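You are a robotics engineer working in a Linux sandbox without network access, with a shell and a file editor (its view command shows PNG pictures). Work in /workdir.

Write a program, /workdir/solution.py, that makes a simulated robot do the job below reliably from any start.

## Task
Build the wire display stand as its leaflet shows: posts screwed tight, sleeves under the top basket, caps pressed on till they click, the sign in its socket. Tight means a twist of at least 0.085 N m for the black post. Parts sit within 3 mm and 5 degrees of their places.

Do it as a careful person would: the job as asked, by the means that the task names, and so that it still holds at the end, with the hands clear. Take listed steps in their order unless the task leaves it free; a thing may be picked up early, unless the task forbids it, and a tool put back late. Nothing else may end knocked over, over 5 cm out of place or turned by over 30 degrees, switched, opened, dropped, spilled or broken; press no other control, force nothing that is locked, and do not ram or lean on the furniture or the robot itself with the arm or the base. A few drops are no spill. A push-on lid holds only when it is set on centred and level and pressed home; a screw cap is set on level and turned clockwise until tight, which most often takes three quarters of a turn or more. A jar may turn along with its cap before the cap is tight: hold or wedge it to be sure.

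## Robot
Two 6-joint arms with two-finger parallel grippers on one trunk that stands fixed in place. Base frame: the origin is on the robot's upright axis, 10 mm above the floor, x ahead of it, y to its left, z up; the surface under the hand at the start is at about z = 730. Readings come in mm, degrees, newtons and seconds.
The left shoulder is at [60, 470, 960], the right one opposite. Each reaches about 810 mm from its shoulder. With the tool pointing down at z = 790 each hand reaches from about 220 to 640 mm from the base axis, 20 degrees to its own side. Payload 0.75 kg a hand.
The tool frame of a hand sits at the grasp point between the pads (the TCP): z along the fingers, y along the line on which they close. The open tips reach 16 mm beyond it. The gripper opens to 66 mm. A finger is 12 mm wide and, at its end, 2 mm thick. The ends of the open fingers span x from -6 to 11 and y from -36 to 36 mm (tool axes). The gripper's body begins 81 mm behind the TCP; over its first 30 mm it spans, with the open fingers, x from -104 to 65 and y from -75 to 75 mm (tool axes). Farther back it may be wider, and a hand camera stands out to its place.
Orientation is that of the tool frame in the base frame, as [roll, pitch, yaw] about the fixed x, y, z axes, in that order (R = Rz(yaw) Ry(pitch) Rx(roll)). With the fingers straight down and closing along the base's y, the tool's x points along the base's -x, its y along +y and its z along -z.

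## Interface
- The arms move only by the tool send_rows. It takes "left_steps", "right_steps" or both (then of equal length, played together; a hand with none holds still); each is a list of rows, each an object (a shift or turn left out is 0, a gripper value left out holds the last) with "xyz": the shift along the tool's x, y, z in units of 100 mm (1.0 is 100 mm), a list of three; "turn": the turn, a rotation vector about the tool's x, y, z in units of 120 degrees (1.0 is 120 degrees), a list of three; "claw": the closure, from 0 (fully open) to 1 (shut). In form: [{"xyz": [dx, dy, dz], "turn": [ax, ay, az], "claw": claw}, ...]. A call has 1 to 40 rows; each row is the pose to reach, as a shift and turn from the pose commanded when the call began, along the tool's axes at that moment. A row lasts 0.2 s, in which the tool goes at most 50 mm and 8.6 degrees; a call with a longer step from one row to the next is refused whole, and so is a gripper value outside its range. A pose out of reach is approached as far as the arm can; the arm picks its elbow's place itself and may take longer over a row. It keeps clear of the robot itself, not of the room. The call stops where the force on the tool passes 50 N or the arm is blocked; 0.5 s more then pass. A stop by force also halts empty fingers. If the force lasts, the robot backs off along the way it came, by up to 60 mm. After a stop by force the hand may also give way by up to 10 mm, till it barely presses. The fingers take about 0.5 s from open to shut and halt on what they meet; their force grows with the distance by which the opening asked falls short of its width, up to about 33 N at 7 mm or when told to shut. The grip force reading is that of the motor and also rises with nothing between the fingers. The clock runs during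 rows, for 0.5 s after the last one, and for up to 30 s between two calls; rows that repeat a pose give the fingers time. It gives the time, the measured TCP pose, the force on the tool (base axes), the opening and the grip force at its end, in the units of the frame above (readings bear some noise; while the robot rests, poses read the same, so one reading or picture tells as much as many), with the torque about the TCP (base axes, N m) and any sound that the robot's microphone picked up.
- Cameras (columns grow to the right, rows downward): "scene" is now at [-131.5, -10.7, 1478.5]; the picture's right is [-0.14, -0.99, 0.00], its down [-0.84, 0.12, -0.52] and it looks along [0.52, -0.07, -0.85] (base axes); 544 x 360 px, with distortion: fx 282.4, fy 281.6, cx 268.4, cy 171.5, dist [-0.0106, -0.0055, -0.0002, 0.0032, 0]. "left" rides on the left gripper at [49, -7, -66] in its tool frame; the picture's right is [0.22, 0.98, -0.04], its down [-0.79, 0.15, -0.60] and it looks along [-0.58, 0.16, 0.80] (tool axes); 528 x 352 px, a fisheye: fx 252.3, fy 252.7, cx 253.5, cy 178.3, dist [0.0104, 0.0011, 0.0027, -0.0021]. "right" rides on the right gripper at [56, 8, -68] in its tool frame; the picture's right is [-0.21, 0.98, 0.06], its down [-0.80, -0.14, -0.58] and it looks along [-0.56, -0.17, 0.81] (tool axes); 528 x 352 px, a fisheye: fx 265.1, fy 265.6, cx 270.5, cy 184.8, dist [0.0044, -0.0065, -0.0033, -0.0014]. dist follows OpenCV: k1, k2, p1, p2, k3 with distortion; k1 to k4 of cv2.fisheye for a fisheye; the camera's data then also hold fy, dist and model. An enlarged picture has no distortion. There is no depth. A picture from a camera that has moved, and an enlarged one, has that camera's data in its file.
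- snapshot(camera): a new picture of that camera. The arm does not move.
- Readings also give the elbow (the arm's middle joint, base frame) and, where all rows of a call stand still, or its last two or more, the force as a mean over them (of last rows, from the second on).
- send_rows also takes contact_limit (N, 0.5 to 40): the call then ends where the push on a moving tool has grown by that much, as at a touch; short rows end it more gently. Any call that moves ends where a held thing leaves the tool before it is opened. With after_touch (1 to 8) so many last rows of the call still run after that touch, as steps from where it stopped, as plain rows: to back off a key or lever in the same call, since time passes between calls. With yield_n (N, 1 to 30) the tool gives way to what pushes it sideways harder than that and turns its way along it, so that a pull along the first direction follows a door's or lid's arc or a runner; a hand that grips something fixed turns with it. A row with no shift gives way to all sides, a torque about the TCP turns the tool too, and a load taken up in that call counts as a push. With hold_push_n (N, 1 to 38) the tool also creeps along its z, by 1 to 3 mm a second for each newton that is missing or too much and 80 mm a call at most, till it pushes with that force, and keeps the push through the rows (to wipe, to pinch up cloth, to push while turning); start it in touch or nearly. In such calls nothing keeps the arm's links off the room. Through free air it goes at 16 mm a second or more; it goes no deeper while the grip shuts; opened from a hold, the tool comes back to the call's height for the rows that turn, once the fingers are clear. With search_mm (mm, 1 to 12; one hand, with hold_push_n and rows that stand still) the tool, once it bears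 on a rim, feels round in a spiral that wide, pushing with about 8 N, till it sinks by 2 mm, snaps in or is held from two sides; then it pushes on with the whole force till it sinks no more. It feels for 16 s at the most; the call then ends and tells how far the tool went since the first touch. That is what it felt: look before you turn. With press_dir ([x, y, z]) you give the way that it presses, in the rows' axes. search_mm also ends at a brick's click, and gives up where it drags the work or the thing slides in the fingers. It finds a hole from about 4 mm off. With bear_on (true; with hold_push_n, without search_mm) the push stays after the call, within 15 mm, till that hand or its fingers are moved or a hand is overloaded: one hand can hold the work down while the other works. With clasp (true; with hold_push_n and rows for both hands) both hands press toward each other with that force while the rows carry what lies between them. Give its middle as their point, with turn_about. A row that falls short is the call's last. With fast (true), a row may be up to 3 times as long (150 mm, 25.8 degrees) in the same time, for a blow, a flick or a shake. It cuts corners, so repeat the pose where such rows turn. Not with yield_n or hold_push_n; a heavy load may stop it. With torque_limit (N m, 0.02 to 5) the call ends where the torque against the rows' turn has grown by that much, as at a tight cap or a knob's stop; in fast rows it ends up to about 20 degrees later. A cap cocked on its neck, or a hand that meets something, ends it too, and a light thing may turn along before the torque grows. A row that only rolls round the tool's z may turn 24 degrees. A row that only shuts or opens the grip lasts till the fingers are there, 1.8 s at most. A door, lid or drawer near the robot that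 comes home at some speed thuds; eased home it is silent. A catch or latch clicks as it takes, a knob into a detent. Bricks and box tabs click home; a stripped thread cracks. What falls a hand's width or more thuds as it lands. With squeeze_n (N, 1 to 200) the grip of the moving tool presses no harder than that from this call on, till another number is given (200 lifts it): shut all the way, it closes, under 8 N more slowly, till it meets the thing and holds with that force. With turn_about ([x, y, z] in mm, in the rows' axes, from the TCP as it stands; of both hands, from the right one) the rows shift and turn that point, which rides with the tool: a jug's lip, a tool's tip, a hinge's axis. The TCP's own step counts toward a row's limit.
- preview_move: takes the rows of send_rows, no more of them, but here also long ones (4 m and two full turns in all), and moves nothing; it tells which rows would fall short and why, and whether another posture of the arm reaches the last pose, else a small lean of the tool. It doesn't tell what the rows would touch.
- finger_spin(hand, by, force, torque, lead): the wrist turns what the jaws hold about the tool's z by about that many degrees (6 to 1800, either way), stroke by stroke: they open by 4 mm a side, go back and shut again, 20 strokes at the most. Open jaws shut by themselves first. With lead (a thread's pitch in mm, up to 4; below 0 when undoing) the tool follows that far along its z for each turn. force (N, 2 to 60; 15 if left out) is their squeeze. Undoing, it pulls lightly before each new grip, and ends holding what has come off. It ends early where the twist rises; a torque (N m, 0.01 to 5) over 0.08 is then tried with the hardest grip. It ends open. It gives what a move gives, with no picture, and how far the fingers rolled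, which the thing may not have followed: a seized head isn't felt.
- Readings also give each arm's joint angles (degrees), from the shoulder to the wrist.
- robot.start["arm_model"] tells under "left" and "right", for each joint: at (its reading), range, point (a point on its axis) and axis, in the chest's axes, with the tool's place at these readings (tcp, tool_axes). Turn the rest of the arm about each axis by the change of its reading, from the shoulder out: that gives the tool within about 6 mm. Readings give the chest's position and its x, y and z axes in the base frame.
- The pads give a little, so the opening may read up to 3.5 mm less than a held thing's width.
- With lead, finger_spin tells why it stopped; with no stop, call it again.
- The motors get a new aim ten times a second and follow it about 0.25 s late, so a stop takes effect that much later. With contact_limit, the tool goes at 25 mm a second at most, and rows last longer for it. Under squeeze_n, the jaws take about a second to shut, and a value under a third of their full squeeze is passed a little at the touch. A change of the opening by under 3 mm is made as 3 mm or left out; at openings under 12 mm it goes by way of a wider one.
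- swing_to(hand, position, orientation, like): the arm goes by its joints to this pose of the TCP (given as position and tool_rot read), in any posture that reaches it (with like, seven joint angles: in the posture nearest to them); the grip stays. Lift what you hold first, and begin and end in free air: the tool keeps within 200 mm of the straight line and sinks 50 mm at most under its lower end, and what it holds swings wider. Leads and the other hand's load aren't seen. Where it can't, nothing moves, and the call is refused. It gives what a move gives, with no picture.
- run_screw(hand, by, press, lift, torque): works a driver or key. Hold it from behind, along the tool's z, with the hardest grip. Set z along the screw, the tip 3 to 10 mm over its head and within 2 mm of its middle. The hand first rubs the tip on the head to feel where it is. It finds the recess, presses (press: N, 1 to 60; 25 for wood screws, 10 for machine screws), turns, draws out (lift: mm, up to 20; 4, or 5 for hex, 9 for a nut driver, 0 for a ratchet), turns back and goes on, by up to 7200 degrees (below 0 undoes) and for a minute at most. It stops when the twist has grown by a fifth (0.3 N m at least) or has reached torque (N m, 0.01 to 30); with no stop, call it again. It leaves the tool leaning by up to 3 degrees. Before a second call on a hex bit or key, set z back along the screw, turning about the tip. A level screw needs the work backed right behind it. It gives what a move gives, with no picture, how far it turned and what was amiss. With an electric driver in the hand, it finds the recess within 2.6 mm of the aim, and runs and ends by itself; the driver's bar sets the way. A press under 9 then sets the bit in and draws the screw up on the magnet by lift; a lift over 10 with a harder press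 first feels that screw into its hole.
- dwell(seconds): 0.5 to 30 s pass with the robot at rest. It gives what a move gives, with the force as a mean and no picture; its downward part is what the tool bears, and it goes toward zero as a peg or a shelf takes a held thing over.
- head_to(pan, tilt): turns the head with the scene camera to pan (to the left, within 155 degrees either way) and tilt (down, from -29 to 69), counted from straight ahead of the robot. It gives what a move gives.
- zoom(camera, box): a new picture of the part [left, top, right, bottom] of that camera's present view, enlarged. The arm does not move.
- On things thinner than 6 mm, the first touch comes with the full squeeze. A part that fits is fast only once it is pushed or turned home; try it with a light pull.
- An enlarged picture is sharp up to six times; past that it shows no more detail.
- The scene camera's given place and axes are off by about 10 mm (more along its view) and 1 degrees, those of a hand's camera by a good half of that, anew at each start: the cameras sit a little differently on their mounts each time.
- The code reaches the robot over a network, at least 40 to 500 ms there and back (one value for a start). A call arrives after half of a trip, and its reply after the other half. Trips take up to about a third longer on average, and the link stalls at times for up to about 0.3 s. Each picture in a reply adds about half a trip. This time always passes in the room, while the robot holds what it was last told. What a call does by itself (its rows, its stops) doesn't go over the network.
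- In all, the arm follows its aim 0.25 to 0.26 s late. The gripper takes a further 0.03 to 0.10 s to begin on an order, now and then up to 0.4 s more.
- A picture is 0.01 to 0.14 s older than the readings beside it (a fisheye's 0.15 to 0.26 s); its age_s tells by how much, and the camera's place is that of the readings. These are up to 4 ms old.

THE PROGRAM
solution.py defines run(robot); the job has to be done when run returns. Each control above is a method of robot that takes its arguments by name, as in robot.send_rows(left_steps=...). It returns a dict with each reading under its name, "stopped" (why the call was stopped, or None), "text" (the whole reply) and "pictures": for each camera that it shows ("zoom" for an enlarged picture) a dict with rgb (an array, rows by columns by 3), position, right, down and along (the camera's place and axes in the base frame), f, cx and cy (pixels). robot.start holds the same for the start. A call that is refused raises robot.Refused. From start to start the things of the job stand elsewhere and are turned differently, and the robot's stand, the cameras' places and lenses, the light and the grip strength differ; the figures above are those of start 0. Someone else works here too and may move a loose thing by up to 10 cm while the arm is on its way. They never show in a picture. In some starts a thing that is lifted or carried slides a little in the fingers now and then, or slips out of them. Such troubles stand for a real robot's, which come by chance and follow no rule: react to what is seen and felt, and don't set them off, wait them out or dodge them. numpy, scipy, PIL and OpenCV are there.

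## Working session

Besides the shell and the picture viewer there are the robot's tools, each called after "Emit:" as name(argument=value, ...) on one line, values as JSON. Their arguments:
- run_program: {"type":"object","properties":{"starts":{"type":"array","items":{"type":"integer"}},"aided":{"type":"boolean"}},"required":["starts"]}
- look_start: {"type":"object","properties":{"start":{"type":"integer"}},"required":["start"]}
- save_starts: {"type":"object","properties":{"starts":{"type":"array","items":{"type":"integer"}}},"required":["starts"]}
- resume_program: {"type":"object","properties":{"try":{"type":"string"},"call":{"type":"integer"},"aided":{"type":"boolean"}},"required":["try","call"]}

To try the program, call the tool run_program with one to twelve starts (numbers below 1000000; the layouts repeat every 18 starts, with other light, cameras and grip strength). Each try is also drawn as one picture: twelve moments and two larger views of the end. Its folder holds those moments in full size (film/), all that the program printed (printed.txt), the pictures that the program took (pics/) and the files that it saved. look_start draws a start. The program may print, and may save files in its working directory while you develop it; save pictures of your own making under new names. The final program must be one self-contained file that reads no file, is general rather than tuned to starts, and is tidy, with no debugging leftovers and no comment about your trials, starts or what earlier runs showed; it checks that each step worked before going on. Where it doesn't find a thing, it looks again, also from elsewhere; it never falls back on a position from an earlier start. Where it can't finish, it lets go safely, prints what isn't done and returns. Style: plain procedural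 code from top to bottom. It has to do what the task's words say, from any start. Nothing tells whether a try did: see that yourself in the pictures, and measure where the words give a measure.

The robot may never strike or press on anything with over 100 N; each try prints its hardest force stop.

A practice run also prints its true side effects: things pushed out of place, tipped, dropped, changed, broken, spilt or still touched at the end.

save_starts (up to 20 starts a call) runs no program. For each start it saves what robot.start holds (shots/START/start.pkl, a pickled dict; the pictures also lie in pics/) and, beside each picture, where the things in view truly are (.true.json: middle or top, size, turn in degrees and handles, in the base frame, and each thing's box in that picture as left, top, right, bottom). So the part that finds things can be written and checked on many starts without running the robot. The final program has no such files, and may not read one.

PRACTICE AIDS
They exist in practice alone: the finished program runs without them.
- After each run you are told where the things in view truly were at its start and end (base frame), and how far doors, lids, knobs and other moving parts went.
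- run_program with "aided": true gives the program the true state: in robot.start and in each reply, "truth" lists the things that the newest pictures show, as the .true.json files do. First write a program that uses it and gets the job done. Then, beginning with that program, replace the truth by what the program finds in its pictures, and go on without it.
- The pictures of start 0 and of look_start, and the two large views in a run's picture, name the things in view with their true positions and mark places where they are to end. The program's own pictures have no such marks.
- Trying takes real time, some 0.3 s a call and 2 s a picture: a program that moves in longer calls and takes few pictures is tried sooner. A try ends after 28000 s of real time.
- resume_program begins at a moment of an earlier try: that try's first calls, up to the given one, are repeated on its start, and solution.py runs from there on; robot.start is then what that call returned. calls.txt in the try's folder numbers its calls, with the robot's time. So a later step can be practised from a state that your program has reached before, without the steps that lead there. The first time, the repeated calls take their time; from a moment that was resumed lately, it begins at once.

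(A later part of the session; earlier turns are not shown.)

```bash
cd /workdir && wc -l src/*.py
```

```text
   220 src/calib.py
    55 src/devlog.py
   190 src/kin.py
   203 src/motion.py
   315 src/plan.py
   111 src/shapes.py
   520 src/skills.py
   111 src/space.py
    69 src/start.py
   329 src/steps.py
   226 src/survey.py
   350 src/vis.py
    57 src/world.py
  2756 total
```

```bash
cd /workdir && cat src/steps.py
```

```text
# ---------------------------------------------------------------- finding things again

def find_shelf(job, shelf, reach):
    """Search for a shelf round the place where it was. Tells whether it was found."""
    hand, kind, state = nearer_hand(job, shelf), shelf["kind"], shelf["state"]
    heights = job["table"] + np.array([0, 20, 40]) if state == "lost" else shelf["pose"][2, 3:]
    set_grip(job, hand, FULL_OPENING)
    face(job, hand, np.append(shelf["pose"][:2, 3], heights[0]), reach + np.array([220, 270, 330]), things=job["things"])
    pic = take_picture(job, hand)
    x, y, z, turn = grid(*[np.arange(-reach, reach + 1, 8)] * 2, heights, np.arange(-36, 37, 6)).T
    guesses = pose(rot_z(yaw_of(shelf["pose"]) + turn), np.stack([x, y, z], -1) + shelf["pose"][:3, 3] * [1, 1, 0])
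    others = [job["base"]] if kind == "basket" else in_state([job["basket"]], "loose", "held")
    hidden = covered_by(job, pic, others)
    found = search_shelf(pic, rods_of(job, kind), inverse(pic["pose"]) @ guesses, hidden, (6, 5, 4, 3, 2.5, 2, 1.5))
    frames = [inverse(pic["pose"]) @ shelf["pose"]] + [found @ shift([k * WIRE_PITCH * job["scale"], 0, 0]) for k in (0, 1, -1)]
    fit = max((fit_shelf(job, pic, kind, frame, hidden=hidden) for frame in frames), key=lambda fit: fit["share"])
    frame = pic["pose"] @ fit["pose"]
    note(job, "shelf", kind, fit["share"], pose_gap(frame, shelf["pose"]))  #dev
    if fit["share"] < 0.5:
        return False
    set_pose(job, shelf, frame if kind == "basket" else pose(rot_z(yaw_of(frame)), [*frame[:2, 3], job["table"]]))
    shelf["doubt"] = doubt_of(1.0, 3.0) if kind == "basket" else doubt_of((0.3, 0.3, 1.0), (3, 3, 1.5))
    seen = look(job, [hand], [shelf], outer_points(job, shelf))[0]
    if seen and kind == "basket":
        on_base = inverse(job["base"]["pose"]) @ shelf["pose"]
        shelf["state"] = "parked" if length(on_base[:2, 3]) < 70 and on_base[2, 3] > 30 and tilt_of(on_base) < 5 else "loose"
    return seen


def resting_poses(job, part):
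    """The ways in which a part may stand or lie where it is."""
    frame = part["pose"]
    centre = outer_points(job, part).mean(0)
    rots = [frame[:3, :3]]
    if part["kind"] == "post" and tilt_of(frame) > 45:
        rots.append(frame[:3, :3] @ rot_x(180.0))
    if part["kind"] in ("sleeve", "cap") and part["state"] == "loose":
        rots = [np.eye(3), rot_x(180.0), *rot_z(np.arange(0, 360, 30)) @ rot_x(90.0 + 9 * (part["kind"] == "sleeve"))]
    return pose(np.array(rots), centre) @ shift(-apply(inverse(frame), centre))


def identify(job, part):
    """Look closely at a part's place from two sides, and find how it stands or lies. If it is not there, it is lost."""
    hand, state, frames, points = nearer_hand(job, part), part["state"], resting_poses(job, part), outer_points(job, part)
    set_grip(job, hand, FULL_OPENING)
    cameras, pics, choices = [], [], []
    for _ in range(2):
        cameras.append(face(job, hand, points.mean(0), close_distances(points), cameras, [part]))
        pics.append(take_picture(job, hand, points))
    part["state"] = "lost"
    for frame in frames:
        middle = shift(-apply(inverse(frame), points.mean(0)))
        first = measure(job, pics[0], dict(part, pose=frame), doubt_of(3.0 if abs(frame[2, 2]) > 0.7 else 9.0, 4.0, middle))
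        second = measure(job, pics[1], dict(part, pose=first["pose"]), doubt_of(3.0, 2.5, middle))
        choices.append((np.mean([fit["share"] * (fit["count"] > 20) for fit in (first, second)]) + 0.02 * frame[2, 2], second["pose"]))
    share, frame = max(choices, key=lambda choice: choice[0])
    note(job, "identify", part["kind"], np.array([choice[0] for choice in choices]), frame[:3, 3], tilt_of(frame))  #dev
    if share > (0.6 if part["kind"] in ("sleeve", "cap") else 0.45):
        part.update(state=state, pose=frame, doubt=doubt_of(2.0, 1.5))
        observe(job, pics, [part])


def search_table(job):
    """Survey the table anew, and have a close look at each part that turns up in a new place."""
    sure = [(part["kind"], part["pose"]) for part in in_state(things_of(job, *WANTED), "loose")]
    last_seen = np.mean([part["pose"][:2, 3] for part in in_state(job["things"], "lost")], axis=0)
    places = np.vstack([places_to_see(job), np.clip(last_seen + grid((-50, 50), (-50, 50)), (330, job["corner"][1, 3] + 60), (680, 500))])
    views, cameras, ruled_out = [], [], {kind: [] for kind in WANTED}
    for turn in range(6):
        if turn % 2 == 0:
            job["surveyed"] = False
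            views += look_over(job, places, cameras)
            job["surveyed"] = True
        read_views(job, views, ruled_out)
        for part in in_state(things_of(job, *WANTED), "loose"):
            same = [frame for kind, frame in sure if kind == part["kind"] and length(frame[:3, 3] - part["pose"][:3, 3]) < 5]
            if same:
                part["pose"] = same[0]
                continue
            identify(job, part)
            if part["state"] == "lost":
                ruled_out[part["kind"]].append(part["pose"])
            else:
                sure.append((part["kind"], part["pose"]))
        if not in_state(job["things"], "lost"):
            return
    raise Trouble("the %s is nowhere to be seen" % in_state(job["things"], "lost")[0]["kind"])


def draw_back(job):
    """Bring both hands clear of the work. They keep what they carry, and let go of all else."""
    for hand in HANDS:
        thing = job[hand]["load"]
        job[hand]["push"] = 0.0
        if thing:
            set_grip(job, hand, 0.0)
        if thing is job["base"]:
            let_go(job, hand, "loose")
        elif thing and not is_gripping(job, hand, thing["kind"]):
            let_go(job, hand, "lost")
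        elif not thing and job[hand]["asked"] == 0:
            set_grip(job, hand, job[hand]["width"] + 12)
    for hand in sorted(HANDS, key=lambda hand: bool(job[hand]["load"])):
        for _ in range(4):
            if free_room(job, hand, true_joints(job, hand), hand_balls(job, hand), obstacles(job)) < 8:
                glide(job, hand, shift(22 * UP) @ true_tool(job, hand), 5.0, learn=False)
        park(job, hand)


def recover(job):
    """After a step has gone wrong, draw back and see how things stand now."""
    job["surveyed"] = job["begun"]
    draw_back(job)
    if not job["begun"]:
        return
    for shelf in [job["base"]] + in_state([job["basket"]], "loose", "parked", "lost"):
        if not find_shelf(job, shelf, 120):
            raise Trouble("the %s is nowhere to be seen" % shelf["kind"])
    part = job["at hand"]
    if part["kind"] in WANTED and part["state"] in ("loose", "placed", "seated"):
        identify(job, part)
    if in_state(job["things"], "lost"):
        empty_hands(job)
        search_table(job)


# ---------------------------------------------------------------- the steps of the job

CORNER_ORDER = (0, 3, 1, 2)


def make_room(job):
    """Choose the work place. If the posts' holder leaves none, push its near end a little aside."""
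    if choose_work_place(job):
        return
    if not job.get("made room"):
        posts = sorted(things_of(job, "post"), key=lambda post: post["pose"][0, 3])
        drag_by(job, posts[1], 48 * unit(np.cross(UP, posts[-1]["pose"][:3, 3] - posts[0]["pose"][:3, 3])))
        job["made room"] = True
        park(job, "left")
        for post in posts:
            post["state"] = "lost"
        search_table(job)
    if not choose_work_place(job):
        raise Trouble("there is no place for the base where the hands reach all its corners")


def relay(job, thing, plan):
    if plan["cost"] == np.inf:
        raise Trouble("no hand can move the %s as it has to" % thing["kind"])
    take(job, plan["hand"], thing, plan["tool"])
    put(job, plan["hand"], plan["spot"])


def park_basket(job):
    """The basket lies where the hands reach best, so it is laid across the base, clear of the studs, till its turn comes."""
    base, basket = job["base"], job["basket"]
    empty_hands(job)
    for _ in range(3):
        studs = placed_balls(base["pose"], np.insert(CORNERS + UP * STUD_FOOT, 3, 0.0, axis=1) * job["scale"])
        if basket["state"] == "parked" and ball_gaps(studs, thing_prisms(job, "basket", basket["pose"])).min() > 32:
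            job["parking"] = inverse(base["pose"]) @ basket["pose"]
            return
        plan = plan_parking(job)
        job["parking"] = inverse(base["pose"]) @ plan["spot"]
        relay(job, basket, plan)
    raise Trouble("the basket does not stay across the base")


def shift_board(job, way):
    """Slide the board by the sign that stands in it; the parts on it go along."""
    sign = things_of(job, "sign")[0]
    riders = [part for part in in_state(things_of(job, "sleeve", "cap"), "loose") if off_board(job, part["pose"][:3, 3]) < -3]
    unsettle(sign, 2.5, (20, 3, 1))
    if not inspect(job, nearer_hand(job, sign), [sign]):
        raise Trouble("the sign is not where it was")
    went = drag_by(job, sign, way)
    note(job, "board", way, went)  #dev
    for thing in riders + [job["board"]]:
        thing["pose"] = shift(went) @ thing["pose"]
    for part in riders:
        unsettle(part, 0.0, (4, 4, 0))
    return went


def move_parts(job, reserved, is_in_way):
    """Carry the small parts that are in the way to free spots outside the reserved room."""
    for kind in ("sleeve", "cap"):
        for part, corner, _ in pairings(job, kind, CORNER_ORDER):
            if is_in_way(part, ball_gaps(placed_balls(part["pose"], thing_balls(job, kind)), reserved).min()):
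                note(job, "move", kind, part["pose"][:3, 3])  #dev
                relay(job, part, plan_relay(job, part, seat_costs(job, kind, corner), reserved + base_lane(job)))


def base_lane(job):
    """The room that the base needs on its way to its work place."""
    path = plan_slide(job, obstacles(job, things_of(job, "base", "basket", "sleeve", "cap")))["path"]
    return [one for frame in path[::2] for one in thing_prisms(job, "basket", frame)]


def taking_cost(job, part, later=False):
    prisms = later_obstacles(job, part["kind"], [part]) if later else obstacles(job, [part])
    return least_costs(job, part["kind"], part["pose"], prisms).min()


def uncover_parts(job):
    """Where the sign keeps the hands from a part behind it, draw the board forward, take the part out and push the board back."""
    empty_hands(job)
    sign, board = things_of(job, "sign")[0], job["board"]
    covered = [part for part in things_of(job, "sleeve", "cap")
               if 0 < part["pose"][0, 3] - sign["pose"][0, 3] < 130 and taking_cost(job, part) > 2 * RELAY_COST]
    if covered and "board home" not in job:
        way = -42 * unit(sign["pose"][:3, 1] * [1, 1, 0] * np.sign(sign["pose"][0, 1]))
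        lane = [box_in(shift(way) @ board["pose"], (0, 0), board["boxes"][0][1], 0, 0, 12)]
        move_parts(job, lane, lambda part, gap: gap < 0 and off_board(job, part["pose"][:3, 3]) > -3
                   and off_board(job, part["pose"][:3, 3] - way) < off_board(job, part["pose"][:3, 3]) - 2)
        home = board["pose"]
        shift_board(job, way)
        job.update({"board home": home, "covered": [part["pose"] for part in covered]})
    if "board home" in job:
        lane = [box_in(frame, (0, 0), board["boxes"][0][1], 0, 0, 12) for frame in (board["pose"], job["board home"])]
        move_parts(job, lane, lambda part, gap: any(length(part["pose"][:3, 3] - frame[:3, 3]) < 15 for frame in job["covered"]))
        shift_board(job, pose_gap(job["board home"], board["pose"])[:3])


def drag_base(job):
    """Slide the base toward its work place by one end; at that reach it is too heavy to lift."""
    base, basket = job["base"], job["basket"]
    plan = plan_slide(job, obstacles(job, [base, basket]))
    if plan["cost"] == np.inf:
        raise Trouble("the base cannot be slid to its work place")
    hand = plan["hand"]
    take_hold(job, hand, base, plan["tool"])
    joints = [true_joints(job, hand)]
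    for tool in plan["path"][2::2] @ inverse(base["held"]):
        tool[2, 3] = true_tool(job, hand)[2, 3] + 1.0
        joints += straight_joints(hand, joints[-1], tool, 6.0)
    if not follow(job, hand, joints[1:], learn=False):
        raise Trouble("the base is stuck")
    settle(job, hand, tool, within=2.0, height=3.0, tries=3)
    note(job, "dragged", hand, job[hand]["width"])  #dev
    let_go(job, hand, "loose")
    rise(job, hand, LIFT["base"])
    if not (find_shelf(job, base, 48) and find_shelf(job, basket, 48)):
        raise Trouble("the base is not where it was slid to")
    note(job, "slid", pose_gap(job["work"], base["pose"]), pose_gap(base["pose"] @ job["parking"], basket["pose"]))  #dev


def slide_base(job):
    """Clear the base's way and bring it to its work place, in as many goes as it takes."""
    base = job["base"]
    for go in range(6):
        park_basket(job)
        missing = length(apply(base["pose"], CORNERS) - apply(job["work"], CORNERS)).max()
        if missing < 4 + 3 * go and upright_costs(job, base["pose"]).min(0).max() < np.inf:
            base["state"], job["work"] = "fitted", base["pose"]
            return
        move_parts(job, base_lane(job), lambda part, gap: gap < 8 or taking_cost(job, part, True) > taking_cost(job, part) + RELAY_COST)
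        drag_base(job)
    raise Trouble("the base does not come to its work place")


def lay_out_parts(job):
    """Move the small parts that could not be carried to the stand from where they are."""
    empty_hands(job)
    for kind in ("sleeve", "cap"):
        for part, corner, cost in pairings(job, kind, CORNER_ORDER):
            if cost > 1.5 * RELAY_COST:
                plan = plan_relay(job, part, seat_costs(job, kind, corner))
                note(job, "lay out", kind, corner, cost, plan["cost"])  #dev
                if plan["cost"] < cost - 2:
                    relay(job, part, plan)


def fetch(job, kind, corner):
    """Get a part for this corner in hand, by way of a spot on the table if need be."""
    if kind in ROUND:
        done = [part["corner"] for part in in_state(things_of(job, kind), "fitted")]
        thing = next(part for part, k, _ in pairings(job, kind, [k for k in CORNER_ORDER if k not in done]) if k == corner)
    else:
        thing = things_of(job, kind)[0]
    job["at hand"] = thing
    if kind == "sign":
        unsettle(thing, 2.5, (20, 3, 1))
        if not inspect(job, nearer_hand(job, thing), [thing]):
            raise Trouble("the sign is not where it was")
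    onward = seat_costs(job, kind, corner if kind in ROUND else None)
    for _ in range(3):
        plan = plan_fetch(job, thing, onward, obstacles(job, [thing]), kind == "sign")
        note(job, "fetch", kind, corner, plan["hand"], plan["cost"], 180 - tilt_of(plan["tool"]))  #dev
        if plan["cost"] < np.inf:
            take(job, plan["hand"], thing, plan["tool"])
            return
        if kind in ROUND:
            relay(job, thing, plan_relay(job, thing, onward))
    raise Trouble("no hand can bring the %s to the stand" % kind)


def loaded_hand(job):
    return next(hand for hand in HANDS if job[hand]["load"])


def fit_part(job, kind, corner=0):
    """Bring a part to its seat and make it fast, going on from wherever an earlier attempt has left it."""
    parts = things_of(job, kind)
    if kind in ROUND and job["attempt"] % 2 == 0:
        empty_hands(job)
    if not in_state(parts, "held", "placed", "seated"):
        fetch(job, kind, corner)
        mark(job, "has-%s%d" % (kind, corner))  #dev
    if in_state(parts, "held"):
        if kind == "sign" and leaving_costs(job, loaded_hand(job), seat(job, kind), ENTRY[kind] + LOOK_GAP, obstacles(job))[1].min() > 15:
            pass_on(job, loaded_hand(job), seat_costs(job, kind))
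        insert(job, loaded_hand(job), corner)
        mark(job, "on-%s%d" % (kind, corner))  #dev
    thing = in_state(parts, "placed", "seated")[0]
    if thing["state"] == "placed" and not is_on_seat(job, thing, 3.5 * (kind in ("post", "cap"))):
        thing["state"] = "loose"
        raise Trouble("the %s has not come onto its seat" % kind)
    thing["state"] = "seated"
    if kind == "post":
        screw_in(job, thing)
    if kind == "cap":
        press_home(job, thing)
    if not is_on_seat(job, thing):
        raise Trouble("the %s does not sit right" % kind)
    thing.update(state="fitted", pose=seat(job, kind, corner) if kind in ROUND else thing["pose"])
```

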